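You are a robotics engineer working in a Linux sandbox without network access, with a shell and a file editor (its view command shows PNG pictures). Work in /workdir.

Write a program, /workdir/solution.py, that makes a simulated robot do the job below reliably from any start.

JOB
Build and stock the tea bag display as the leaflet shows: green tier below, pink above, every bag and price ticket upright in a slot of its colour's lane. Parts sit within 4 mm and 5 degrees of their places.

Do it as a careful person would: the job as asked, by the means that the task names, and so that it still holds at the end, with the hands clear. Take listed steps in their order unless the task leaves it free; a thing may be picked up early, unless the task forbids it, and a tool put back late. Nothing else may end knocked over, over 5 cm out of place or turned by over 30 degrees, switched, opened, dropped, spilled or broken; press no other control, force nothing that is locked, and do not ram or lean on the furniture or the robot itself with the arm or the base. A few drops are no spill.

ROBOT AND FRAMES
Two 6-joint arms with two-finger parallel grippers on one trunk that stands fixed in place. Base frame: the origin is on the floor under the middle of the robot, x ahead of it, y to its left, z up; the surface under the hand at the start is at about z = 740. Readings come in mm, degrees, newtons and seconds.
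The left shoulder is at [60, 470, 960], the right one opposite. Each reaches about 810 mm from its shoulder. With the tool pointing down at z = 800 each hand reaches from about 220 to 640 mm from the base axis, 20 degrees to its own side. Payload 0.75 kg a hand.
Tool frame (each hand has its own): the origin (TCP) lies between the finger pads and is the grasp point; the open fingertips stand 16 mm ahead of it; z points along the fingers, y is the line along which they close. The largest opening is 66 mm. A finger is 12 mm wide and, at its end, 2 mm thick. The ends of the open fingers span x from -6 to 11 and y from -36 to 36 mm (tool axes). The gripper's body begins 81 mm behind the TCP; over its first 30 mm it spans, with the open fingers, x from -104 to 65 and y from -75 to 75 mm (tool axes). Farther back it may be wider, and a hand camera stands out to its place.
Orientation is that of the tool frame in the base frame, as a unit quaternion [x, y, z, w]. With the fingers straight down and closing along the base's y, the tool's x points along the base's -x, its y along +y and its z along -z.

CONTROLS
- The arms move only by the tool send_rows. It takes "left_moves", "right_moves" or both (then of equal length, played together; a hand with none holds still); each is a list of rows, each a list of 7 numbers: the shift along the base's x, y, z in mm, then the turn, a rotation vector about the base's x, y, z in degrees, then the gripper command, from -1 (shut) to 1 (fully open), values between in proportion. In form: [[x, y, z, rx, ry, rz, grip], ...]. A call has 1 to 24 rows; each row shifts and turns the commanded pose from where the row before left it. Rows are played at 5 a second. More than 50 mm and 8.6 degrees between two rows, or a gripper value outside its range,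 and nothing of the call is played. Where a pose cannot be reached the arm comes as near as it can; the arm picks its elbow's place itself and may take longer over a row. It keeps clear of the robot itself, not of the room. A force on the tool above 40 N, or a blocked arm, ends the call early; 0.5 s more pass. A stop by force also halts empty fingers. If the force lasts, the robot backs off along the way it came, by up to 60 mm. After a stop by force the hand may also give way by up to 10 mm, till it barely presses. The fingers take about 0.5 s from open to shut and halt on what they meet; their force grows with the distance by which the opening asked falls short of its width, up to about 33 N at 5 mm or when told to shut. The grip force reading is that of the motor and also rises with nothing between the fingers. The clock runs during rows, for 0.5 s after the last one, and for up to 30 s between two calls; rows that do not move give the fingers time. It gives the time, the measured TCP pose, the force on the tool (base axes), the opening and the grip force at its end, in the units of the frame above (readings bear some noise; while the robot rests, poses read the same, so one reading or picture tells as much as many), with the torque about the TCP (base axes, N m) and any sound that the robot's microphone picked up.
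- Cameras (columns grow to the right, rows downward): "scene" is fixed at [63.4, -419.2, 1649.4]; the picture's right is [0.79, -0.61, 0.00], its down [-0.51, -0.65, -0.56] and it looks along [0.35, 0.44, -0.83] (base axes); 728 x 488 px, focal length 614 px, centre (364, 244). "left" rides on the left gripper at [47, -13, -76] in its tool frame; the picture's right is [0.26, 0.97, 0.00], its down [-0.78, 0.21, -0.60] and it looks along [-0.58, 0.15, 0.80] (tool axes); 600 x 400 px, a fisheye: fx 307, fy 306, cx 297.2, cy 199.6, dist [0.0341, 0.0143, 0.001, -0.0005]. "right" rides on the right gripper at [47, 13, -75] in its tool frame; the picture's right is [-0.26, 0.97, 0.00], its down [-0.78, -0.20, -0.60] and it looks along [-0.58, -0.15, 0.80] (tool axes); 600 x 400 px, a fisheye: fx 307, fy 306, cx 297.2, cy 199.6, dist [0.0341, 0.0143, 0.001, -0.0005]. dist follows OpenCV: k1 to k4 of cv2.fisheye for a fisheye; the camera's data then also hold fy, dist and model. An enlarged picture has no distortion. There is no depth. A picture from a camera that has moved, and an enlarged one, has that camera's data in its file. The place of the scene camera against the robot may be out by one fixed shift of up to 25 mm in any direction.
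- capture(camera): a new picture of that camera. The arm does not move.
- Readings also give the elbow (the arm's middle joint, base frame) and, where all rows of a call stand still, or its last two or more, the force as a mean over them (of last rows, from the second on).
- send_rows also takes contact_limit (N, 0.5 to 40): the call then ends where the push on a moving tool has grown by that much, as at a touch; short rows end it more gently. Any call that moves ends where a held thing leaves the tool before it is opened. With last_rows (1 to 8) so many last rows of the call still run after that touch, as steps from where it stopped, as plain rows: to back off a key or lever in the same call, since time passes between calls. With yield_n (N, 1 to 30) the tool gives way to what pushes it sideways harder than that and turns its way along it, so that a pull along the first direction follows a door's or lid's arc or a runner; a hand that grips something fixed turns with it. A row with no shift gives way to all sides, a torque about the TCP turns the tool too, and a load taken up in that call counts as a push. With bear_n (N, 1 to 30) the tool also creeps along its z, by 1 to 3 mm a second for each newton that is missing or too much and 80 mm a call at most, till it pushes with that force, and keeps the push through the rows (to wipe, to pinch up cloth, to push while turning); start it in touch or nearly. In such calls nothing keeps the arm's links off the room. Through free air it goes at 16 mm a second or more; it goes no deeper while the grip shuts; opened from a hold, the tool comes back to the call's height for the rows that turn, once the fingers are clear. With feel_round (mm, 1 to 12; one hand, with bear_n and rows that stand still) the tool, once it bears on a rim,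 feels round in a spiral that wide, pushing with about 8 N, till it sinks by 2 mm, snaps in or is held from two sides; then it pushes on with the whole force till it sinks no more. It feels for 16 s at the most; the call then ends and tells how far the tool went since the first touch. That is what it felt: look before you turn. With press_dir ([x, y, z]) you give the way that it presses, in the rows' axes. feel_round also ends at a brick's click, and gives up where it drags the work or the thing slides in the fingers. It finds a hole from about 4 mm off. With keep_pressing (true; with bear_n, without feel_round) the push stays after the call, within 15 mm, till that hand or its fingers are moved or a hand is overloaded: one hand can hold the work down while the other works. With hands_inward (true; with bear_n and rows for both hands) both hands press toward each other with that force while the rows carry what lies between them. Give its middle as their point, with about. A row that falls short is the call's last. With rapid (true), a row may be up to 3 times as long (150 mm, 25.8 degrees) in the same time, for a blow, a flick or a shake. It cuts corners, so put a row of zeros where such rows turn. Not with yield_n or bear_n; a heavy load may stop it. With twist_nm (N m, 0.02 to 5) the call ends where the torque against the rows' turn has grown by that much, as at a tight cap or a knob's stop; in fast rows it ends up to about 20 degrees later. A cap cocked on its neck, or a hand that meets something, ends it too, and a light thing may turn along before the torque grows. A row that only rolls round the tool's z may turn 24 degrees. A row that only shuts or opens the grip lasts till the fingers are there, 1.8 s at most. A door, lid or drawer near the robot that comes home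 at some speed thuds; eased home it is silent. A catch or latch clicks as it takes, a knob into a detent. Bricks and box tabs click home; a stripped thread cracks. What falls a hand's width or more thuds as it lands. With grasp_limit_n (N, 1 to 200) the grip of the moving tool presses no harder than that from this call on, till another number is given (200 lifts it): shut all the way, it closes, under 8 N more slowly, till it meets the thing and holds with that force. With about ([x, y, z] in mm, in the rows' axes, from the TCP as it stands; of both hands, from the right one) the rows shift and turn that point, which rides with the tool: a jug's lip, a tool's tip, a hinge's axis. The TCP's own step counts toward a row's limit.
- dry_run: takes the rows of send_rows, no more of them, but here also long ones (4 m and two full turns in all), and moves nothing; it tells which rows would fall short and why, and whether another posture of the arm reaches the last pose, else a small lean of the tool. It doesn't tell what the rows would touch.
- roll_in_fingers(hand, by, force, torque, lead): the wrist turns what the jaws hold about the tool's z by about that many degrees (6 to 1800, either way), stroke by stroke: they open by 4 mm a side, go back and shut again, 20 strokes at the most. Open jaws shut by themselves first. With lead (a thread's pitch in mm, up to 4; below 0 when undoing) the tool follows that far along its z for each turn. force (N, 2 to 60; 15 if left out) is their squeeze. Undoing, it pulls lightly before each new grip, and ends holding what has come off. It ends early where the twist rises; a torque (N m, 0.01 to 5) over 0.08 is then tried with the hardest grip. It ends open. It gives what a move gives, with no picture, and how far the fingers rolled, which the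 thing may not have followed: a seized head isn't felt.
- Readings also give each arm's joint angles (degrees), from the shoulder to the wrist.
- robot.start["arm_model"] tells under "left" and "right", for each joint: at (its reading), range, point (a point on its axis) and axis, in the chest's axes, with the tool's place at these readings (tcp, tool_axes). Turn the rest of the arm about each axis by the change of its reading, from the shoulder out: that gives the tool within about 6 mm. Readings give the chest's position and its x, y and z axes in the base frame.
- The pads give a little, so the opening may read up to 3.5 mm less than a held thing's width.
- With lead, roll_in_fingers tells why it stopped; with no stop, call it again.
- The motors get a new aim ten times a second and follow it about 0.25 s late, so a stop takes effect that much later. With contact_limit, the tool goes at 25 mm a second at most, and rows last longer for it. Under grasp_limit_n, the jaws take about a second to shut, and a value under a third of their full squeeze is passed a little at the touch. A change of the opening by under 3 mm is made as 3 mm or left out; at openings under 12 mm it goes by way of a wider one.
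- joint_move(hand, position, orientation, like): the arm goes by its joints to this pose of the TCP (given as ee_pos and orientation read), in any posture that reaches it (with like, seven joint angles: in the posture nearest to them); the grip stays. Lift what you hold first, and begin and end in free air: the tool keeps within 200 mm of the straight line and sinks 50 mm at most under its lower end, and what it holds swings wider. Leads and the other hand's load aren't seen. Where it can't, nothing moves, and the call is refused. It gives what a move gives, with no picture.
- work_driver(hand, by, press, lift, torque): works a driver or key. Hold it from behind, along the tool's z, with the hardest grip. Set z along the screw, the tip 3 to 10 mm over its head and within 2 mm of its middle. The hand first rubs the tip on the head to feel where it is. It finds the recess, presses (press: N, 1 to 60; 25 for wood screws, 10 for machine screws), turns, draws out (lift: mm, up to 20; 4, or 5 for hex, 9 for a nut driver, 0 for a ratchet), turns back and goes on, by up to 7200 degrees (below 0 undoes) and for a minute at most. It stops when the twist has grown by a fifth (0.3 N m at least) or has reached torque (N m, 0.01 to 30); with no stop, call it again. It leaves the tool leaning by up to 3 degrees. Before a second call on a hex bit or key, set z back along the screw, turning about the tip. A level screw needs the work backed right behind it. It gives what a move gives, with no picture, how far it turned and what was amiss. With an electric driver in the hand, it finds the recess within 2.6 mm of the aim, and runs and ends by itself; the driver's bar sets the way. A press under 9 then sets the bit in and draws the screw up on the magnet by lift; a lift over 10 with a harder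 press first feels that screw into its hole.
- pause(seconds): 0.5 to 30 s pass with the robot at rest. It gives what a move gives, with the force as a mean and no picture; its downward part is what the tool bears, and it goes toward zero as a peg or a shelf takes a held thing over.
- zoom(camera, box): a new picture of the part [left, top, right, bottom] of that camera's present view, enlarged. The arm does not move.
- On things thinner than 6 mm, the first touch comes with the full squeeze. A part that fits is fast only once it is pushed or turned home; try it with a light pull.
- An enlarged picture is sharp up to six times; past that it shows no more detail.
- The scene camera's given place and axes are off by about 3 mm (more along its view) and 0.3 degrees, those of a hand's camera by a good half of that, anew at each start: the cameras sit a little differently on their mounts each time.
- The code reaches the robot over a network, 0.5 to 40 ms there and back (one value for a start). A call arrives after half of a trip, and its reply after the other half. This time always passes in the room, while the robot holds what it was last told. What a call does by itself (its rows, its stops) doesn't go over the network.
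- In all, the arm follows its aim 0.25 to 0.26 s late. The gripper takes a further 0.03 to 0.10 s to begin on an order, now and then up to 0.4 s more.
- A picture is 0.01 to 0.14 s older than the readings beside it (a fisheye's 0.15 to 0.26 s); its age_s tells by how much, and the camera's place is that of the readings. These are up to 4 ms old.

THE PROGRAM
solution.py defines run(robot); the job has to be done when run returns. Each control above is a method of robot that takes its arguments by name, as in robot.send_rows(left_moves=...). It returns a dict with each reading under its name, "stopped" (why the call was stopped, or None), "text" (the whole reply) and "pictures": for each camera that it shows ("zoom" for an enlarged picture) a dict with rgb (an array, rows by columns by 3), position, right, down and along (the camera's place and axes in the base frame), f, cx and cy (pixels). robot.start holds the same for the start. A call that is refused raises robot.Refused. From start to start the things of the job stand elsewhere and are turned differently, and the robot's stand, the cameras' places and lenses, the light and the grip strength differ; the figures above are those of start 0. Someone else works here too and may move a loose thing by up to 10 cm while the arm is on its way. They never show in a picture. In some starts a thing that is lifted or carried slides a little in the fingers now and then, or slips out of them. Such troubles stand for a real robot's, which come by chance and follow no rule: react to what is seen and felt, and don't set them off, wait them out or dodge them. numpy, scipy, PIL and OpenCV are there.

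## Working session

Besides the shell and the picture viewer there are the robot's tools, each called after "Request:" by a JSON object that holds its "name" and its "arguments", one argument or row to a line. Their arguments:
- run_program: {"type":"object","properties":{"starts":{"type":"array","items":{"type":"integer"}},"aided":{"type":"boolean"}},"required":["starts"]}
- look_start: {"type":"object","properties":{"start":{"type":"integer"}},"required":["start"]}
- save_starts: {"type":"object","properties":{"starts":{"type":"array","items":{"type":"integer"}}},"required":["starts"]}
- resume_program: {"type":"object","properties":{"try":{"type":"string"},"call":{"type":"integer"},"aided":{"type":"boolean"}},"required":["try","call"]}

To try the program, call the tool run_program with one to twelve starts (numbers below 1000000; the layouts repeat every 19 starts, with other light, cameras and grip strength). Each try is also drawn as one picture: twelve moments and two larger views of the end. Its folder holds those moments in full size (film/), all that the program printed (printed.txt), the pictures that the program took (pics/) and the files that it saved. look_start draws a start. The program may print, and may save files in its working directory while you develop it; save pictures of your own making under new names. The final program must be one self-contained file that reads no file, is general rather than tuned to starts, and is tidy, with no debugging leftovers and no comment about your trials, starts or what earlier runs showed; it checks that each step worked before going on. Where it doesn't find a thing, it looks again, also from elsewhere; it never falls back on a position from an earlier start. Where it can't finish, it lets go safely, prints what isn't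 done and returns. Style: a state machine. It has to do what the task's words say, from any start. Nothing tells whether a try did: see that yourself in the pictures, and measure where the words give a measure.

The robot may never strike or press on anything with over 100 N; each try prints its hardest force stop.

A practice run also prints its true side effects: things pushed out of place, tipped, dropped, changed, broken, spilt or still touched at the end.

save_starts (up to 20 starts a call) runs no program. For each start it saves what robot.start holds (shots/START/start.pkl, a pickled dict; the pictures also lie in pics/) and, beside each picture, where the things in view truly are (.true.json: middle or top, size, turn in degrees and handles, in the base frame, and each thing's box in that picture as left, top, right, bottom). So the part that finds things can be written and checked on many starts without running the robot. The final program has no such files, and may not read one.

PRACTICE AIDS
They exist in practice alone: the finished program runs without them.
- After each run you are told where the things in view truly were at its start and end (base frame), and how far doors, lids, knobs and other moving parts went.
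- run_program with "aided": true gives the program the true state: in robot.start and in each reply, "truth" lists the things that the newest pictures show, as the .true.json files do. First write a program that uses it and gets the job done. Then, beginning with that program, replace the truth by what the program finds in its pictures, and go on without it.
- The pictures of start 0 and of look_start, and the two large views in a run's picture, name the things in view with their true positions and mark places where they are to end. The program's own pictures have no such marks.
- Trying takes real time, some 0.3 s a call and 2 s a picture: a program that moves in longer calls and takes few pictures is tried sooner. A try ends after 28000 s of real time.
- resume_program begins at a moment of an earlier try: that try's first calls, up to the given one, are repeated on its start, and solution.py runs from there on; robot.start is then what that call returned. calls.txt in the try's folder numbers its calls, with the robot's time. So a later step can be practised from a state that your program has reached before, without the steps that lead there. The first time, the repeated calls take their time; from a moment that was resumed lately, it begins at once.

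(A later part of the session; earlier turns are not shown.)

View /workdir/runs/019_start30/L099.jpg

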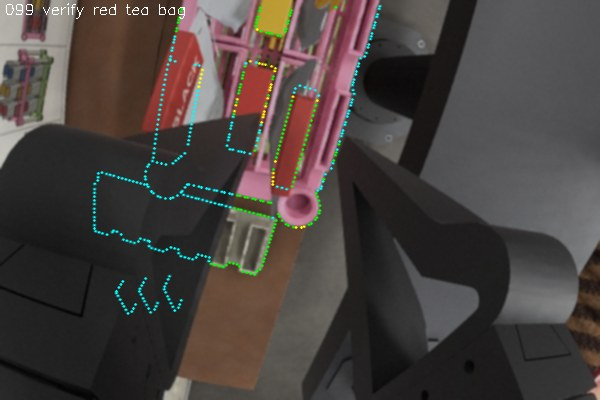

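```bash
cd /workdir && wc -l src/*.py && cat src/a_base.py src/b_vision.py
```

```text
   76 src/a_base.py
  465 src/b_vision.py
  213 src/c_parts.py
  249 src/d_arm.py
  162 src/e_plan.py
  190 src/f_sight.py
  431 src/g_job.py
 1786 total
"""Builds and stocks the two-tier tea bag display with a two-armed robot."""
import collections
import functools
import itertools
from dataclasses import dataclass

import cv2
import numpy as np
from scipy.optimize import linear_sum_assignment
from scipy.spatial.transform import Rotation

UP = np.array([0.0, 0.0, 1.0])
HANDS = ("left", "right")


# ---------------------------------------------------------------- poses

def turn(axis, degrees):
    return Rotation.from_euler(axis, degrees, degrees=True).as_matrix()


def from_rotvec(degrees):
    return Rotation.from_rotvec(degrees, degrees=True).as_matrix()


def rotvec(rot):
    return Rotation.from_matrix(rot).as_rotvec(degrees=True)


def pose(place=(0, 0, 0), rot=None):
    out = np.eye(4)
    out[:3, 3] = place
    if rot is not None:
        out[:3, :3] = rot
    return out


def flat_pose(x, y, z, yaw):
    return pose((x, y, z), turn("z", yaw))


def inverse(a):
    return pose(-a[:3, :3].T @ a[:3, 3], a[:3, :3].T)


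def apply(a, points):
    return np.asarray(points, float) @ a[:3, :3].T + a[:3, 3]


def shifted(a, by):
    return pose(a[:3, 3] + np.asarray(by, float), a[:3, :3])


def gap(a, b):
    """Shift (mm) and turn (degrees) that lead from pose a to pose b, in base axes."""
    return np.r_[b[:3, 3] - a[:3, 3], rotvec(b[:3, :3] @ a[:3, :3].T)]


def moved(a, step):
    return pose(a[:3, 3] + step[:3], from_rotvec(step[3:]) @ a[:3, :3])


def yaw_of(a):
    return float(np.degrees(np.arctan2(a[1, 0] - a[0, 1], a[0, 0] + a[1, 1])))


def lean_of(a):
    return float(np.degrees(np.arccos(np.clip(a[2, 2], -1, 1))))


def norm(v):
    return float(np.linalg.norm(v))


def unit(v):
    return np.asarray(v, float) / norm(v)


# ---------------------------------------------------------------- pictures

# Each material covers a short stretch of the (r, g) chromaticity plane.
HUES = {
    "pink": ((0.385, 0.285), (0.505, 0.210)),
    "green": ((0.336, 0.385), (0.335, 0.460)),
    "red": ((0.540, 0.235), (0.700, 0.160)),
    "yellow": ((0.425, 0.405), (0.550, 0.390)),
    "blue": ((0.250, 0.315), (0.150, 0.300)),
    "brown": ((0.415, 0.324), (0.480, 0.316)),
    "white": ((0.325, 0.328), (0.360, 0.338)),
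}
MATERIALS = list(HUES) + ["black", "hidden"]
BLACK, HIDDEN = MATERIALS.index("black"), MATERIALS.index("hidden")
WHITE, BROWN = MATERIALS.index("white"), MATERIALS.index("brown")


def hue_table():
    grid = np.stack(np.meshgrid(*[np.arange(256) / 320] * 2, indexing="ij"), -1)
    far = []
    for a, b in HUES.values():
        a, along = np.array(a), np.subtract(b, a)
        t = np.clip((grid - a) @ along / (along @ along), 0, 1)
        far.append((((grid - a - t[..., None] * along) * (1, 1.5)) ** 2).sum(-1))
    far = np.stack(far, -1)
    weight = np.exp(-(far - far.min(-1, keepdims=True)) / (2 * 0.022 ** 2))
    return (weight / weight.sum(-1, keepdims=True)).astype(np.float32)


HUE_TABLE = hue_table()


def white_balance(rgb):
    """Channel gains that make the room's grey surfaces neutral."""
    x = cv2.blur(rgb.astype(np.float32), (5, 5))[::3, ::3].reshape(-1, 3)
    x = x[(x.min(1) > 40) & (x.max(1) < 240)]
    cast, centre = np.log(x[:, [0, 2]] / x[:, [1]]), np.zeros(2)
    for reach in (0.25, 0.15, 0.1, 0.06, 0.06):
        near = cast[np.linalg.norm(cast - centre, axis=1) < reach]
        if len(near):
            centre = np.median(near, 0)
    return np.exp([-centre[0], 0, -centre[1]]).astype(np.float32)


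def camera_pose(picture):
    axes = np.column_stack([picture[k] for k in ("right", "down", "along")])
    return pose(picture["position"], Rotation.from_matrix(axes).as_matrix())


class View:
    """One picture, taken by a camera that rides on the body `mount` at `local`."""

    def __init__(self, picture, gains, mount, local):
        self.mount, self.local = mount, local
        self.focal = np.array([picture["f"], picture.get("fy", picture["f"])])
        self.centre = np.array([picture["cx"], picture["cy"]]) - 0.5
        self.dist = picture["dist"] if picture.get("model") == "fisheye" else None
        self.image = cv2.GaussianBlur(picture["rgb"].astype(np.float32) * gains, (0, 0), 0.7)
        self.size = np.array(self.image.shape[1::-1])
        total = self.image.sum(2) + 1e-3
        index = np.clip(self.image[..., :2] / total[..., None] * 320 + 0.5, 0, 255).astype(int)
        share = HUE_TABLE[index[..., 0], index[..., 1]]
        browns = total[share[..., BROWN] > 0.6]
        self.light = float(np.median(browns)) if len(browns) > 500 else float(np.mean(total)) * 0.7
        bright = np.clip((total / self.light - 0.85) / 0.35, 0, 1)
        lit = np.clip((total / self.light - 0.15) / 0.15, 0, 1)
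        share *= lit[..., None]
        black = share[..., WHITE] * (1 - bright) + 1 - lit
        share[..., WHITE] *= bright
        self.share = np.dstack([share, black])

    def pose(self):
        return self.mount.world() @ self.local

    def pixels(self, points):
        """Pixels of points given in the camera's frame."""
        if self.dist is None:
            flat = points[..., :2] / np.maximum(points[..., 2:], 1e-3)
        else:
            side = np.linalg.norm(points[..., :2], axis=-1, keepdims=True) + 1e-9
            angle = np.arctan2(side, points[..., 2:])
            flat = points[..., :2] / side * self._bend(angle)
        return flat * self.focal + self.centre

    def _bend(self, angle):
        return angle * np.polyval([*self.dist[::-1], 1], angle ** 2)

    def project(self, points):
        return self.pixels(apply(inverse(self.pose()), points))

    def rays(self, pixels):
        """Unit directions, in base axes, through pixels."""
        flat = (np.asarray(pixels, float) - self.centre) / self.focal
        side = np.linalg.norm(flat, axis=-1, keepdims=True) + 1e-9
        angle = np.arctan(side)
        if self.dist is not None:
            for _ in range(6):
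                angle = angle * side / self._bend(angle)
        return np.concatenate([flat / side * np.sin(angle), np.cos(angle)], -1) @ self.pose()[:3, :3].T

    def on_level(self, pixels, height):
        rays, eye = self.rays(pixels), self.pose()[:3, 3]
        return eye + rays * ((height - eye[2]) / np.minimum(rays[..., 2:], -1e-3))

    def holds(self, pixels, margin=2):
        return ((pixels > margin) & (pixels < self.size - 1 - margin)).all(-1)

    def may_show(self, body):
        to_body = apply(body.world(), body.shape.middle) - self.pose()[:3, 3]
        middle, corner = self.rays([self.size / 2, (0, 0)])
        half_view = np.arccos(middle @ corner) + np.arcsin(min(body.shape.radius / norm(to_body), 1))
        return np.arccos(middle @ unit(to_body)) < half_view

    def share_at(self, pixels, material):
        """How much each pixel looks like its material (nothing outside the picture)."""
        at = np.clip(np.rint(pixels), 0, self.size - 1).astype(int)
        return self.share[at[..., 1], at[..., 0], material] * self.holds(pixels, 0)


# ---------------------------------------------------------------- solids

class Shape:
    """A rigid shape of boxes and of cylinders along its z, each of one material.

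    A primitive whose `sharp` is False hides what is behind it but offers no edges.
    """

    def __init__(self, spacing=2.0):
        self.spacing = spacing
        self.boxes, self.cylinders, self._rims = [], [], []

    def box(self, xs, ys, zs, material, sharp=True):
        low, high = np.sort(np.array([xs, ys, zs], float), axis=1).T
        material = MATERIALS.index(material)
        self.boxes.append((*low, *high, material))
        for axis in range(3 if sharp else 0):
            a, b = np.eye(3)[[(axis + 1) % 3, (axis + 2) % 3]]
            along = np.eye(3)[axis]
            for first in (a, -a):
                for second in (b, -b):
                    edge = (low + high) / 2 + (first + second) * (high - low) / 2
                    points = edge + self._marks(high[axis] - low[axis])[:, None] * along
                    self._rim(points, first, second, material)
        return self

    def cylinder(self, x, y, radius, zs, material, sharp=True):
        material = MATERIALS.index(material)
        self.cylinders.append((x, y, radius, *zs, material, sharp))
        if sharp:
            angle = np.linspace(0, 2 * np.pi, int(2 * np.pi * radius / self.spacing), endpoint=False)
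            out = np.column_stack([np.cos(angle), np.sin(angle), 0 * angle])
            for z, face in zip(zs, (-UP, UP)):
                self._rim(out * radius + (x, y, z), out, face, material)
        return self

    def _marks(self, length):
        count = int(round((length - 2) / self.spacing))
        return (np.arange(count) - (count - 1) / 2) * self.spacing

    def _rim(self, points, first, second, material):
        faces = [np.broadcast_to(f, points.shape) for f in (first, second)]
        self._rims.append(np.column_stack([points, *faces, np.full(len(points), material)]))

    def done(self):
        self.boxes = np.array(self.boxes).reshape(-1, 7)
        self.cylinders = np.array(self.cylinders, float).reshape(-1, 7)
        self.rims = np.concatenate(self._rims + [np.zeros((0, 10))])
        c = self.cylinders
        self.lows = np.vstack([self.boxes[:, :3], np.column_stack([c[:, :2] - c[:, 2:3], c[:, 3]])])
        self.highs = np.vstack([self.boxes[:, 3:6], np.column_stack([c[:, :2] + c[:, 2:3], c[:, 4]])])
        self.low, self.high = self.lows.min(0), self.highs.max(0)
        self.middle, self.radius = (self.low + self.high) / 2, norm(self.high - self.low) / 2
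        self.materials = np.r_[self.boxes[:, 6], c[:, 5]].astype(int)
        return self

    def outline(self, eye):
        """Points, tangents, outward directions and materials of the outlines seen from eye."""
        points, first, second = self.rims[:, :3], self.rims[:, 3:6], self.rims[:, 6:9]
        keep = ((points - eye) * first).sum(1) * ((points - eye) * second).sum(1) < 0
        found = [np.column_stack([points, np.cross(first, second), first + second, self.rims[:, 9]])[keep]]
        for x, y, radius, z0, z1, material, sharp in self.cylinders:
            away = np.hypot(eye[0] - x, eye[1] - y)
            heights = self._marks(z1 - z0) + (z0 + z1) / 2
            for sign in (1, -1) if sharp and away > radius else ():
                angle = np.arctan2(eye[1] - y, eye[0] - x) + sign * np.arccos(radius / away)
                out = np.array([np.cos(angle), np.sin(angle), 0])
                line = np.tile([*(out * radius + (x, y, 0)), *UP, *out, material], (len(heights), 1))
                line[:, 2] = heights
                found.append(line)
        return np.concatenate(found)

    def cast(self, eye, rays):
        """Distance to, and material of, the first hit of each ray (in the shape's frame)."""
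        safe = np.where(np.abs(rays) < 1e-9, 1e-9, rays)[:, None]
        a, b = (self.lows - eye) / safe, (self.highs - eye) / safe
        enter, leave = np.minimum(a, b).max(2), np.maximum(a, b).min(2)
        if len(self.cylinders):
            n = len(self.boxes)
            off = eye[:2] - self.cylinders[:, :2]
            flat = (rays[:, :2] ** 2).sum(1)[:, None] + 1e-12
            half = rays[:, :2] @ off.T
            root = half ** 2 - flat * ((off ** 2).sum(1) - self.cylinders[:, 2] ** 2)
            width = np.sqrt(np.maximum(root, 0))
            enter[:, n:] = np.maximum(enter[:, n:], (-half - width) / flat)
            leave[:, n:] = np.where(root > 0, np.minimum(leave[:, n:], (-half + width) / flat), -1)
        enter = np.where((enter < leave) & (enter > 0), enter, np.inf)
        return enter.min(1), self.materials[enter.argmin(1)]


class Body:
    """Something with an uncertain pose: a part, a hand or a camera. It may ride on a parent."""

    unknowns = 6

    def __init__(self, name, shape, place, parent=None):
        self.name, self.shape, self.pose, self.parent = name, shape, place, parent
        self.columns, self.found = None, True

    def world(self):
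        return self.pose if self.parent is None else self.parent.world() @ self.pose

    def place(self):
        return self.world()[:3, 3]

    def follows(self, other):
        return self is other or (self.parent is not None and self.parent.follows(other))

    def state(self):
        return self.pose

    def set_state(self, state, step):
        self.pose = state @ pose(step[:3], from_rotvec(step[3:]))

    def own_twists(self):
        """The motion (speed of the base's origin, spin) that each unknown causes."""
        world = self.world()
        axes = np.radians(world[:3, :3].T)
        return np.block([[world[:3, :3].T, np.zeros((3, 3))], [np.cross(world[:3, 3], axes), axes]]).T

    def twists(self, width):
        out = np.zeros((6, width)) if self.parent is None else self.parent.twists(width)
        out[:, self.columns] = self.own_twists()
        return out


def cast(bodies, eye, rays):
    """Distance, material and index of the body that each ray meets first."""
    depth = np.full(len(rays), np.inf)
    material, owner = np.full(len(rays), BROWN), np.full(len(rays), -1)
    for index, body in enumerate(bodies):
        world = body.world()
        to_middle = apply(world, body.shape.middle) - eye
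        near = np.flatnonzero(to_middle @ to_middle - (rays @ to_middle) ** 2 < body.shape.radius ** 2)
        if len(near):
            hit, met = body.shape.cast(apply(inverse(world), eye), rays[near] @ world[:3, :3])
            first = hit < depth[near]
            depth[near[first]], material[near[first]], owner[near[first]] = hit[first], met[first], index
    return depth, material, owner


# ---------------------------------------------------------------- fitting shapes to pictures

class Edges:
    """The colour edges that one body should show in one view, and where they were found."""

    def __init__(self, view, body, bodies, spacing=4.0):
        self.view, self.body = view, body
        world, eye = body.world(), view.pose()[:3, 3]
        line = body.shape.outline(apply(inverse(world), eye))
        points = apply(world, line[:, :3])
        at = view.project(points)
        along = view.project(points + line[:, 3:6] @ world[:3, :3].T * 0.5) - at
        out = view.project(points + line[:, 6:9] @ world[:3, :3].T * 0.5) - at
        length = np.linalg.norm(along, axis=1) + 1e-9
        normal = along[:, ::-1] * (1, -1) / length[:, None]
        normal *= np.sign((normal * out).sum(1))[:, None]
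        cover = np.cumsum(np.minimum(length * 2 * body.shape.spacing, spacing)) // spacing
        keep = np.flatnonzero(view.holds(at, 5) & (np.diff(cover, prepend=-1) > 0))
        sides = np.concatenate([at[keep] + normal[keep] * offset for offset in (-1.5, 2.5, 0.2)])
        depth, met, _ = (x.reshape(3, -1) for x in cast(bodies, eye, view.rays(sides)))
        material, far = line[keep, 9].astype(int), np.linalg.norm(points[keep] - eye, axis=1)
        seen = (met[0] == material) & (met[1] != material) & (met[1] < BLACK) & (depth[2] > far - 4)
        keep = keep[seen]
        self.points, self.normal, self.material = line[keep, :3], normal[keep], material[seen]
        self.scale = view.focal[0] / float(np.median(far[seen])) if len(keep) else 1.0
        self.found = np.zeros((len(keep), 2))
        self.weight = np.zeros(len(keep))

    def predicted(self):
        return self.view.project(apply(self.body.world(), self.points))

    def contrast(self, at):
        """How clearly the material ends at the pixels `at`, going outward."""
        return (self.view.share_at(at - self.normal * 2, self.material)
                - self.view.share_at(at + self.normal * 2, self.material))

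    def search(self, millimetres):
        self.reach = reach = int(np.clip(millimetres * self.scale, 3, 40))
        steps = np.arange(-reach, reach + 1)
        at = self.predicted() + steps[:, None, None] * self.normal
        score = self.contrast(at) * (1 - 0.5 * (steps[:, None] / reach) ** 2)
        best = score.argmax(0)
        rough = at[best, np.arange(len(best))]
        fine = np.arange(-3.5, 3.6, 0.5)
        grid = (rough + fine[:, None, None] * self.normal).astype(np.float32)
        colours = cv2.remap(self.view.image, grid[..., 0], grid[..., 1], cv2.INTER_LINEAR,
                            borderMode=cv2.BORDER_REPLICATE)
        slope = np.maximum((np.diff(colours, axis=0) * (colours[-2] - colours[1])).sum(2), 0)
        slope = np.maximum(slope - 0.4 * slope.max(0), 0) + 1e-9
        self.found = rough + ((slope * (fine[1:, None] - 0.25)).sum(0) / slope.sum(0))[:, None] * self.normal
        clear = self.view.share_at(rough + self.normal * 3.5, BLACK) < 0.6
        self.weight = (self.contrast(rough) > 0.4) * clear * 1.0

    def misses(self):
        return ((self.predicted() - self.found) * self.normal).sum(1)

    def normal_equations(self, tightness):
        """Information about, and pull on, the body's motion against the camera."""
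        points = apply(self.body.world(), self.points)
        at = self.view.project(points + np.vstack([np.zeros(3), np.eye(3) * 0.01])[:, None])
        misses = ((at[0] - self.found) * self.normal).sum(1)
        slope = ((at[1:] - at[0]) * self.normal).sum(2).T / 0.01
        slope = np.hstack([slope, np.cross(points, slope)])
        weight = self.weight / (1 + (misses / (self.reach * tightness)) ** 2) ** 2 / (1.2 + (0.5 * self.scale) ** 2)
        return slope.T @ (slope * weight[:, None]), slope.T @ (weight * misses)

    def tally(self):
        """How many points agree with the picture, of those that nothing dark hides."""
        good = (np.abs(self.misses()) < max(1.5, 0.6 * self.scale)) & (self.weight > 0)
        at = self.predicted()
        dark = np.maximum(*(self.view.share_at(at + self.normal * side, BLACK) for side in (-2, 3.5))) > 0.6
        return np.array([good.sum(), (good | ~dark).sum()])


class Belief:
    """The poses of all bodies and their joint covariance (mm, degrees): an iterated Kalman filter."""

    def __init__(self):
        self.bodies, self.cov = [], np.zeros((0, 0))

    def add(self, body, spread):
        body.columns = np.arange(body.unknowns) + len(self.cov)
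        self.cov = np.pad(self.cov, (0, body.unknowns))
        self.bodies.append(body)
        self.loosen(body, spread)
        return body

    def loosen(self, body, spread, pivot=None):
        """Adds doubt along and about the body's own axes; the turns are about the pivot."""
        root = np.diag(np.asarray(spread, float))
        if pivot is not None:
            root[:3, 3:] = np.cross(pivot, np.radians(root[3:, 3:])).T
        self.cov[np.ix_(body.columns, body.columns)] += root @ root.T

    def fade(self, body, keep):
        self.cov[body.columns] *= keep
        self.cov[:, body.columns] *= keep

    def put(self, body, place, parent, spread, pivot=None):
        body.pose, body.parent = place, parent
        self.fade(body, 0.0)
        self.loosen(body, spread, pivot)

    def doubt(self, body, against, point):
        """Spread (mm, base axes) of a point that rides on one body, as seen from another."""
        twists = body.twists(len(self.cov)) - against.twists(len(self.cov))
        slope = twists[:3] + np.cross(twists[3:].T, point).T
        return np.sqrt(np.diag(slope @ self.cov @ slope.T))

    def solids(self):
        return [b for b in self.bodies if b.shape is not None and b.found]

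    def snapshot(self):
        return [(b.state(), b.parent) for b in self.bodies], self.cov.copy()

    def restore(self, snapshot):
        states, cov = snapshot
        self.cov = cov.copy()
        for body, (state, parent) in zip(self.bodies, states):
            body.parent = parent
            body.set_state(state, np.zeros(body.unknowns))

    def fit(self, views, targets, reaches=(4, 2, 1), first_guess=None):
        """Lays the targets onto their edges in the views; returns each target's tally."""
        origins, width = [b.state() for b in self.bodies], len(self.cov)
        state = np.zeros(width) if first_guess is None else first_guess
        for reach in reaches:
            self._set(origins, state)
            self.edges = [Edges(view, body, self.solids()) for view in views for body in targets
                          if view.may_show(body)]
            self.edges = [e for e in self.edges if len(e.points)]
            for edges in self.edges:
                edges.search(reach)
            for tightness in (0.6, 0.4, 0.3):
                information, pull = np.zeros((width, width)), np.zeros(width)
                for edges in self.edges:
                    twists = edges.body.twists(width) - edges.view.mount.twists(width)
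                    square, slope = edges.normal_equations(tightness)
                    information += twists.T @ square @ twists
                    pull += twists.T @ slope
                used = np.flatnonzero(information.any(0))
                information = information[np.ix_(used, used)]
                gain = self.cov[:, used] @ np.linalg.inv(np.eye(len(used)) + information @ self.cov[np.ix_(used, used)])
                state = gain @ (information @ state[used] - pull[used])
                self._set(origins, state)
        self.cov = self.cov - gain @ information @ self.cov[used]
        self.cov = (self.cov + self.cov.T) / 2
        return {b: sum((e.tally() for e in self.edges if e.body is b), np.zeros(2, int)) for b in targets}

    def _set(self, origins, state):
        for body, origin in zip(self.bodies, origins):
            body.set_state(origin, state[body.columns])

    def swing(self, view, targets, degrees):
        """A first guess for `fit`: the turn of the view's mount that lays the most edges in place."""
        edges = [e for e in (Edges(view, body, self.solids(), 9.0) for body in targets) if len(e.points)]
        camera, step = view.pose(), np.degrees(3 / view.focal[0])
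        swings = np.arange(-int(degrees / step), int(degrees / step) + 1) * step
        pans = np.stack(np.meshgrid(swings, swings), -1).reshape(-1, 2)
        best, best_turn = 0.0, np.eye(3)
        for roll in np.arange(-int(degrees / 1.5), int(degrees / 1.5) + 1) * 1.5:
            turns = from_rotvec(np.column_stack([pans, np.full(len(pans), roll)]))
            score = np.zeros(len(pans))
            for e in edges:
                score += e.contrast(view.pixels(apply(inverse(camera) @ e.body.world(), e.points) @ turns)).sum(1)
            if score.max() > best:
                best, best_turn = score.max(), turns[score.argmax()]
        change = view.local @ pose(rot=best_turn) @ inverse(view.local)
        guess = np.zeros(len(self.cov))
        guess[view.mount.columns] = np.r_[change[:3, 3], rotvec(change[:3, :3])]
        return guess


def candidates(views, marks, area, yaws, count=4, step=4.0):
    """Poses on the table where the views show the marks' materials, the best first.

    A mark is (x, y, z, materials, weight); area is (x from, x to, y from, y to).
    """
    border = int(max(np.hypot(m[0], m[1]) for m in marks) / step) + 2
    xs, ys = (np.arange(area[i] - border * step, area[i + 1] + border * step, step) for i in (0, 2))
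    grid = np.stack(np.meshgrid(xs, ys, [TABLE_Z], indexing="ij"), -1)[:, :, 0]
    maps = {}
    for z, materials in {m[2:4] for m in marks}:
        shown, open_to_view = 0, 1e-3
        for view in views:
            at = view.project(grid + UP * z)
            shown = shown + sum(view.share_at(at, MATERIALS.index(m)) for m in materials)
            open_to_view = open_to_view + view.holds(at, 0) - view.share_at(at, BLACK)
        maps[z, materials] = shown / np.maximum(open_to_view, 0.7)
    rows, columns = len(xs) - 2 * border, len(ys) - 2 * border
    scores = np.zeros((len(yaws), rows, columns), np.float32)
    for score, yaw in zip(scores, yaws):
        rot = turn("z", yaw)[:2, :2]
        for x, y, z, materials, weight in marks:
            i, j = np.rint(rot @ (x, y) / step).astype(int) + border
            score += weight * maps[z, materials][i:i + rows, j:j + columns]
    scores /= sum(max(m[4], 0) for m in marks)
    found = []
    for _ in range(count):
        k, i, j = np.unravel_index(scores.argmax(), scores.shape)
        found.append((float(scores[k, i, j]), flat_pose(xs[i + border], ys[j + border], TABLE_Z, yaws[k])))
        scores[:, max(i - 4, 0):i + 5, max(j - 4, 0):j + 5] = -1
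    return found
```

```bash
cd /workdir && cat src/c_parts.py src/d_arm.py
```

```text
# ---------------------------------------------------------------- the things (x to the back, y to the left)

TABLE_Z = 740.0
LANES = {"red": 83.0, "yellow": 0.0, "blue": -83.0}
TAGS = tuple(LANES)
SOCKETS = [(x, y) for y in (145.0, -145.0) for x in (50.0, -50.0)]
STOREY = 139.0
ON_TABLE = np.array([1, 1, 0, 0, 0, 0.4])


@dataclass(frozen=True)
class Kind:
    """How one kind of part is handled. Its faces are pinched, along its own x."""

    name: str
    grip_height: float
    thickness: float
    opening: float
    squeeze: float
    rise: float
    aim: float
    press: float
    play: tuple
    room: float = 2.5
    twist: float = 0.0
    offsets: tuple = (0,)
    spins: tuple = (0,)
    leans: tuple = (0,)


BAG = Kind("tea bag", grip_height=100, thickness=8, opening=28, squeeze=14, rise=35, aim=1.4, press=-2,
           play=(1.2, 1.0, 0.5, 0.4, 0.8, 1.5), leans=(0, 5))
POST = Kind("post", grip_height=125, thickness=20, opening=38, squeeze=20, rise=38, aim=1.1, press=5,
            play=(0.3, 0.3, 0.5, 0.7, 0.7, 0), spins=tuple(range(0, 360, 20)))
TICKET = Kind("price ticket", grip_height=46, thickness=2.3, opening=26, squeeze=15, rise=28, aim=0.7, press=1,
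              play=(0.3, 0.5, 0.5, 0.3, 4, 1.2), room=-4, twist=2, leans=(0, 4, 8, 13))
TIER = Kind("tier", grip_height=44, thickness=30, opening=43, squeeze=200, rise=32, aim=1.2, press=4,
            play=(1, 1, 0.7, 0.3, 0.3, 0.4), offsets=(0, 11, -11, 72, -72, 83, -83))


class Thing(Body):
    """A part, or a holder of parts. Its hull is what the hands and their loads keep clear of."""

    def __init__(self, name, shape, hull, marks=(), kind=None, colour=None):
        super().__init__(name, shape, np.eye(4))
        self.hull, self.marks, self.kind, self.colour = hull, list(marks), kind, colour
        self.seats, self.seat, self.checked, self.found, self.redone = [], None, False, False, 0

    def __str__(self):
        return self.name if self.colour is None else f"{self.colour} {self.name}"

    @property
    def opening(self):
        return self.kind.opening if self.seat is None else self.seat.opening

    def family(self):
        return [self] + [t for seat in self.seats if seat.part for t in seat.part.family()]

    def sit_on(self, seat):
        if self.seat is not None:
            self.seat.part = None
        self.seat, self.checked = seat, False
        if seat is not None:
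            seat.part = self

    def add_seat(self, kind, place, depth, colour=None, opening=None):
        self.seats.append(Seat(self, kind, pose(place), depth, opening or kind.opening, colour))


@dataclass(eq=False)
class Seat:
    """A place for one part: on a holder, or on the table. The fingers have room for `opening` there."""

    holder: Thing
    kind: Kind
    place: np.ndarray
    depth: float
    opening: float
    colour: str = None
    part: Thing = None

    def world(self):
        return self.place if self.holder is None else self.holder.world() @ self.place

    def suits(self, part):
        return part.kind is self.kind and part.colour == self.colour

    def errors(self):
        """How far (mm, degrees) the part's middle is from where it should be."""
        off, middle = inverse(self.world()) @ self.part.world(), self.part.hull.middle
        return norm(apply(off, middle) - middle), lean_of(off) if self.kind is POST else norm(rotvec(off[:3, :3]))

    def holds_well(self):
        shift, angle = self.errors()
        return shift < 12 if self.holder is None else shift < 3.3 and angle < 4

    def filled(self):
        return self.part is not None and self.suits(self.part) and self.part.checked


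def block(half_x, half_y, top):
    return Shape().box((-half_x, half_x), (-half_y, half_y), (0, top), "hidden", False).done()


def make_tier(colour):
    shape = Shape()
    for x, y in SOCKETS:
        shape.cylinder(x, y, 15.55, (17.9 if colour == "green" else 0, 40), colour)
        if colour == "green":
            shape.cylinder(x, y, 14.5, (0, 17.9), "black", False)
    for side in (1, -1):
        shape.box((side * 52, side * 63.95), (-131.9, 131.9), (15.3, 28.5), colour)
        shape.box((-40, 40), (side * 130, side * 149.9), (14.8, 28.9), colour)
    shape.box((-53, 53), (-131, 131), (18, 22), colour, False)
    for lane, y in LANES.items():
        shape.box((-9.4, 9.4), (y - 29.9, y + 29.9), (22.2, 41.9), lane)
        for side in (1, -1):
            shape.box((side * 12, side * 38), (y - 40, y + 40), (22, 42), colour, False)
        if colour == "pink":
            shape.box((-64.1, -53), (y - 29.3, y + 29.3), (28.5, 39.8), colour)
        else:
            shape.box((-64.4, -63), (y - 31, y + 31), (15, 28.8), "hidden", False)
    marks = [(0, y + along, 42, (lane,), 2) for lane, y in LANES.items() for along in (-18, 0, 18)]
    marks += [(x, y, 30, (colour,), 1) for x in (-57, -25, 25, 57) for y in (-140, -83, 0, 83, 140)]
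    tier = Thing("tier", shape.done(), block(65.5, 160.5, 43), marks, TIER, colour)
    for x in (25, -25):
        for lane, y in LANES.items():
            tier.add_seat(BAG, (x, y, 22.5), 19.5, lane)
    if colour == "green":
        for x, y in SOCKETS:
            tier.add_seat(POST, (x, y, 22), 18)
        tier.add_seat(TIER, (0, 0, STOREY), 18, "pink")
    else:
        for lane, y in LANES.items():
            tier.add_seat(TICKET, (-58.5, y, 29), 11, lane, opening=9.5)
    return tier


def part_shape(kind, colour):
    if kind is BAG:
        shape = Shape().box((-3.9, 3.9), (-20.7, 20.7), (78.3, 103.5), colour)
        shape.box((-1, 1), (-35, 35), (0, 100), "white", False)
        return shape.box((-6, 6), (-30, 30), (0, 65), "white", False).done()
    if kind is POST:
        return Shape().cylinder(0, 0, 10.05, (3, 132), colour).done()
    return Shape().box((-1.15, 1.15), (-24.6, 24.6), (0, 44), colour).done()


def make_part(kind):
    if kind is BAG:
        hull = Shape().box((-8, 8), (-36, 36), (0, 70), "hidden").box((-1.5, 1.5), (-36, 36), (70, 102), "hidden")
        hull.box((-4, 4), (-21, 21), (78, 106), "hidden").done()
    elif kind is POST:
        hull = Shape().cylinder(0, 0, 10, (0, 135), "hidden").done()
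    else:
        hull = block(1.5, 25, 44)
    return Thing(kind.name, part_shape(kind, "white"), hull, kind=kind)


def part_marks(kind, x, y, z):
    """What a part that stands at (x, y, z) on a holder looks like, whatever its colour."""
    if kind is BAG:
        return [(x, y + side, z + 100, TAGS, 1) for side in (-12, 12)]
    if kind is POST:
        return [(x, y, z + height, ("white",), 1) for height in (45, 90, 130)]
    return [(x, y + side, z + height, TAGS, 0.5) for side in (-18, 0, 18) for height in (24, 40)]


def make_caddy():
    shape = Shape().box((-135.7, 135.7), (-46.3, 46.3), (0, 1), "white")
    places = (np.arange(6) - 2.5) * 46
    for x in places:
        shape.box((x - 13, x + 13), (-40.3, 40.3), (1, 23.6), "white")
    marks = [(x, y, 12, ("white",), 0.25) for x in places for y in (-36, 36)]
    caddy = Thing("caddy", shape.done(), block(136, 46, 26), marks)
    for x in places:
        caddy.add_seat(BAG, (x, 0, 6), 20)
    return caddy


def make_post_stand():
    shape = Shape().box((-45, 45), (-45, 45), (0, 8), "brown", False)
    places = [(x, y) for x in (-24, 24) for y in (-24, 24)]
    for x, y in places:
        shape.cylinder(x, y, 16, (0, 32), "brown", False)
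    marks = [(x, y, 10, ("brown",), 0.4) for x in (-42, 0, 42) for y in (-42, 0, 42)]
    marks += [(x, y, 138, ("white",), -0.5) for x, y in ((-55, 0), (55, 0), (0, 55), (0, -55), (0, 0))]
    stand = Thing("post stand", shape.done(), block(45, 45, 32), marks)
    for x, y in places:
        stand.add_seat(POST, (x, y, 8), 24)
    return stand


def make_ticket_stand():
    shape = Shape().box((-58, 58), (-34, 34), (0, 6), "brown", False)
    places = (-44, 0, 44)
    for x in places:
        shape.box((x - 5, x + 5), (-29, 29), (0, 18), "brown", False)
    marks = [(x, y, 30, ("brown",), 0.5) for x in places for y in (-38, 38)]
    stand = Thing("ticket stand", shape.done(), block(58, 34, 19), marks)
    for x in places:
        stand.add_seat(TICKET, (x, 0, 6), 12)
    return stand


def make_leaflet():
    """The room taken by the leaflet, which leans back from its foot."""
    hull = Shape()
    for low in range(0, 320, 40):
        hull.box((low * 0.2, 140), (-225, 225), (low, low + 40), "hidden", False)
    return Thing("leaflet", None, hull.done())


# ---------------------------------------------------------------- the arms

class Trouble(Exception):
    """Something did not go as planned."""


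def spin(axis, degrees):
    c, s = np.cos(np.radians(degrees)), np.sin(np.radians(degrees))
    if axis == "y":
        return np.array([[c, 0, s], [0, 1, 0], [-s, 0, c]])
    return np.array([[c, -s, 0], [s, c, 0], [0, 0, 1]])


class Linkage:
    """An arm's kinematics. Joints: swing, shoulder, elbow, forearm, wrist, roll.

    `errors` are those of the six joints' zeros, the shoulder's place and the three lengths.
    """

    USED = [0, 1, 3, 4, 5, 6]

    def __init__(self, start, side):
        model = start["arm_model"][side]
        points, at = np.array(model["point"])[self.USED], np.array(model["at"])[self.USED]
        self.limits = np.array(model["range"])[self.USED]
        self.sign = float(np.sign(model["axis"][0][2]))
        self.shoulder = points[1] + start["chest position"]
        upper = points[2] - points[1]
        self.lengths = np.array([norm(upper), norm(points[4] - points[2]), norm(model["tcp"] - points[4])])
        outward = upper @ spin("z", self.sign * at[0])[:, 0]
        self.kink = np.degrees(np.arctan2(outward, upper[2])) - at[1]
        self.errors = np.zeros(12)

    def chain(self, joints):
        """Shoulder, elbow, wrist and TCP; the tool's pose; the joints' axes."""
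        q, lengths = joints + self.errors[:6], self.lengths + self.errors[9:]
        base = spin("z", self.sign * q[0])
        fore = base @ spin("y", q[1] + q[2]) @ spin("z", self.sign * q[3])
        tool = fore @ spin("y", q[4]) @ spin("z", self.sign * q[5])
        links = np.array([base @ spin("y", q[1] + self.kink)[:, 2], fore[:, 2], tool[:, 2]]) * lengths[:, None]
        points = np.cumsum(np.vstack([self.shoulder + self.errors[6:9], links]), 0)
        axes = np.array([self.sign * UP, base[:, 1], base[:, 1], self.sign * fore[:, 2], fore[:, 1],
                         self.sign * tool[:, 2]])
        return points, pose(points[3], tool), axes

    def forward(self, joints):
        return self.chain(joints)[1]

    def solve(self, tool):
        """Joint angles with the elbow up and the wrist bent downward, or None if out of reach."""
        upper, fore, last = self.lengths + self.errors[9:]
        wrist = tool[:3, 3] - tool[:3, 2] * last - self.shoulder - self.errors[6:9]
        bend = (wrist @ wrist - upper ** 2 - fore ** 2) / (2 * upper * fore)
        if abs(bend) >= 1:
            return None
        bend = np.arccos(bend)
        swing = np.degrees(np.arctan2(wrist[1], wrist[0]))
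        lean = np.degrees(np.arccos(wrist[2] / norm(wrist)) - np.arctan2(fore * np.sin(bend), upper + fore * np.cos(bend)))
        rest = (spin("z", swing) @ spin("y", lean + np.degrees(bend))).T @ tool[:3, :3]
        forearm, roll = np.degrees([np.arctan2(rest[1, 2], rest[0, 2]), np.arctan2(rest[2, 1], -rest[2, 0])])
        return np.array([self.sign * swing, lean - self.kink, np.degrees(bend) + self.kink, self.sign * forearm,
                         np.degrees(np.arccos(np.clip(rest[2, 2], -1, 1))), self.sign * roll]) - self.errors[:6]

    def slack(self, joints):
        """Degrees to the nearest joint limit or singular posture."""
        if joints is None:
            return -np.inf
        return min((joints - self.limits[:, 0]).min(), (self.limits[:, 1] - joints).min(),
                   (joints[2] - self.kink - 14) / 2, (joints[4] - 15) / 3, (100 - abs(joints[3])) / 3)


class Arm(Body):
    """One arm with its hand and camera. The errors of its linkage are learnt from every picture."""

    unknowns = 12
    ERROR_SPREAD = [1.5, 0.6, 0.6, 3.5, 2.0, 3.5, 4, 2, 1.5, 2, 2, 1]
    HAND_SPREAD = np.array([0.4, 0.4, 0.5, 0.13, 0.13, 0.13])
    PLAY = np.array([0.3, 0.78, 0.5, 0.16, 0.16, 0.32])
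    LEARNING = np.array([0.6, 0.7, 0.35, 0.3, 0.2, 0.4])

    def __init__(self, robot, side, belief):
        self.robot, self.side, self.belief = robot, side, belief
        self.nominal, self.link = Linkage(robot.start, side), Linkage(robot.start, side)
        self.outward = -self.link.sign
        reading = self.reading(robot.start)
        self.joints, self.opening = self.nominal.solve(reading), robot.start[f"{side}_opening"]
        super().__init__(f"{side} arm", None, reading)
        picture = robot.start["pictures"][side]
        self.gains, self.mount = white_balance(picture["rgb"]), inverse(reading) @ camera_pose(picture)
        belief.add(self, self.ERROR_SPREAD)
        self.hand = belief.add(Body(f"{side} hand", None, np.eye(4), self), self.HAND_SPREAD)
        self.camera = belief.add(Body(f"{side} camera", None, self.mount, self.hand), [1.3] * 3 + [0.17] * 3)
        self.command, self.grip, self.stopped = reading, 1.0, None
        self.sides, self.extra_lag = np.ones(6), np.zeros((2, 6))
        self.load = None

    def state(self):
        return self.link.errors

    def set_state(self, state, step):
        self.link.errors = state + step
        self.pose = self.link.forward(self.joints)

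    def own_twists(self):
        points, _, axes = self.link.chain(self.joints)
        axes, links = np.radians(axes), np.diff(points, axis=0)
        shifts = np.vstack([np.eye(3), links / np.linalg.norm(links, axis=1)[:, None]])
        return np.block([[np.cross(points[[0, 0, 1, 2, 2, 2]], axes), axes], [shifts, np.zeros((6, 3))]]).T

    def reading(self, reply):
        return pose(reply[f"{self.side}_ee_pos"], Rotation.from_quat(reply[f"{self.side}_orientation"]).as_matrix())

    def tool(self):
        return self.hand.world()

    def joints_for(self, tool):
        return self.link.solve(tool @ inverse(self.hand.pose))

    def view(self):
        picture = self.robot.capture(camera=self.side)["pictures"][self.side]
        self._stand_at(pose(self.nominal.forward(self.joints)[:3, 3], (camera_pose(picture) @ inverse(self.mount))[:3, :3]))
        return View(picture, self.gains, self.camera, np.eye(4))

    def _stand_at(self, reading):
        before, joints = self.pose, self.nominal.solve(reading)
        self.joints = self.joints if joints is None else joints
        self.pose = self.link.forward(self.joints)
        step = gap(before, self.pose)
        keep = np.exp(-(norm(step[:3]) + 3 * norm(step[3:])) / 120)
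        self.hand.pose = pose(self.hand.pose[:3, 3] * keep, from_rotvec(rotvec(self.hand.pose[:3, :3]) * keep))
        self.belief.fade(self.hand, keep)
        self.belief.loosen(self.hand, self.HAND_SPREAD * np.sqrt(1 - keep ** 2))

    def holds(self, part):
        return 0.6 * part.kind.thickness < self.opening < part.kind.thickness + 2

    def take(self, reply):
        self._stand_at(self.reading(reply))
        self.opening, self.stopped = reply[f"{self.side}_opening"], reply["stopped"]
        if self.stopped:
            self.command = self.nominal.forward(self.joints + self._lag(self.joints, self.sides * 0))

    def _lag(self, joints, sides):
        """How far a joint's command has to lead it, against friction and weight."""
        points, tool, axes = self.nominal.chain(joints)
        levers = np.linalg.norm(points[1:3, :2] - points[0, :2], axis=1)
        hanging = axes @ np.cross(UP, tool[:3, 2])
        sag = np.array([0, levers[1] / 390, (levers[1] - levers[0]) / 480, 0.5 * hanging[3], 0.3 * hanging[4], 0])
        return self.PLAY * sides - sag + np.where(sides > 0, *self.extra_lag) * np.abs(sides)

    def _send(self, rows, **options):
        self.take(self.robot.send_rows(**{f"{self.side}_moves": [list(map(float, r)) for r in rows]}, **options))
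        if self.stopped:
            raise Trouble(f"the {self.name} was stopped: {self.stopped}")
        if self.load is not None and not self.holds(self.load):
            raise Trouble(f"the {self.load} has left the fingers")

    def jump(self, joints):
        """A move by the joints through free air."""
        self.sides = np.sign(joints - self.joints)
        self.command = self.nominal.forward(joints + self._lag(joints, self.sides))
        self.sync()

    def sync(self):
        """Rows are relative, so the robot's command drifts; this sets it outright."""
        place, rot = self.command[:3, 3], Rotation.from_matrix(self.command[:3, :3])
        like = np.insert(self.nominal.solve(self.command), 2, 0.0)
        self.take(self.robot.joint_move(hand=self.side, position=place.tolist(), orientation=rot.as_quat().tolist(),
                                        like=like.tolist()))

    def line(self, start, goal):
        """Joint angles along the straight line between two tool poses, or None if out of reach."""
        step = gap(start, goal)
        count = int(max(norm(step[:3]) / 12, norm(step[3:]) / 4)) + 2
        path = [self.joints_for(moved(start, step * t)) for t in np.linspace(0, 1, count)]
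        if min(self.link.slack(q) for q in path[1:]) < 0.6 or path[0] is None:
            return None
        return np.array(path) if np.abs(np.diff(path, axis=0)).max() < 30 else None

    def _timed(self, path, pace):
        """Joint angles for the rows of one stretch: slow at both ends, at most `pace` mm a row."""
        tools = [self.nominal.forward(q) for q in path]
        steps = np.array([gap(a, b) for a, b in zip(tools, tools[1:])])
        lengths = np.max([np.linalg.norm(steps[:, :3], axis=1), 6 * np.linalg.norm(steps[:, 3:], axis=1),
                          3 * np.abs(np.diff(path, axis=0)).max(1)], axis=0)
        along = np.r_[0, np.cumsum(lengths + 1e-9)]
        for count in itertools.count(1):
            rank = np.arange(count)
            sizes = np.minimum(np.minimum(1.5 * 2.5 ** rank, 0.25 * 2.2 ** rank[::-1]), pace)
            if sizes.sum() >= along[-1] and count > 3:
                marks = np.cumsum(sizes) / sizes.sum() * along[-1]
                return np.column_stack([np.interp(marks, along, column) for column in path.T])

    def follow(self, stretches, pace=36, free=True):
        """Moves along joint paths, leading each joint by its lag."""
        targets = np.vstack([self.joints] + [self._timed(path, pace) for path in stretches])
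        commands, held, moving = [], self.nominal.solve(self.command), np.ptp(targets, axis=0) > 0.06
        for before, target in zip(targets, targets[1:]):
            sides = np.where(moving & (target != before), np.sign(target - before), self.sides)
            if not commands and (sides != self.sides).any():
                commands.append(np.where(moving, before + self._lag(before, sides), held))
            self.sides = sides
            commands.append(np.where(moving, target + self._lag(target, sides), held))
        rows = []
        for joints in commands:
            command = self.nominal.forward(np.clip(joints, *self.link.limits.T))
            step = gap(self.command, command)
            count = int(max(norm(step[:3]) / 49, norm(step[3:]) / 8.5)) + 1
            rows += [[*step / count, self.grip]] * count
            self.command = command
        for part in np.array_split(rows, (len(rows) + 23) // 24):
            self._send(part)
        if free:
            lead = np.clip(targets[-1] - self.joints, -0.5, 0.5) * moving * self.LEARNING
            self.extra_lag[(self.sides < 0) * 1, np.arange(6)] += lead
            self.extra_lag = np.clip(self.extra_lag, -0.8, 0.8)

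    def move(self, goal, pace=12, free=True):
        """Takes the tool straight to a pose."""
        path = self.line(self.tool(), goal)
        if path is None:
            raise Trouble(f"the {self.name} cannot reach")
        self.follow([path], pace, free)

    def miss(self, goal, point):
        """How far a point (tool axes) is from where the goal pose would put it."""
        return apply(self.tool(), point) - apply(goal, point)

    def settle(self, goal, point=(0, 0, 0), within=1.0, tries=6):
        """Moves to a pose through free air and corrects until the point is in place."""
        for tried in range(tries):
            allowed = within * (1 + 0.12 * tried)
            if norm(self.miss(goal, point) * (1, 1, 0.3)) < allowed and norm(gap(self.tool(), goal)[3:]) < allowed:
                return
            self.move(goal)
            if tried and norm(gap(self.tool(), goal)[:3]) > 6:
                raise Trouble(f"something holds up the {self.name}")

    def set_opening(self, opening):
        grip = opening / 33 - 1
        if abs(grip - self.grip) > 0.01:
            self.grip = grip
            self._send([[0] * 6 + [grip]])

    def shut(self, squeeze):
        self.grip = -1.0
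        self._send([[0] * 6 + [-1]] * 3, grasp_limit_n=squeeze)
```

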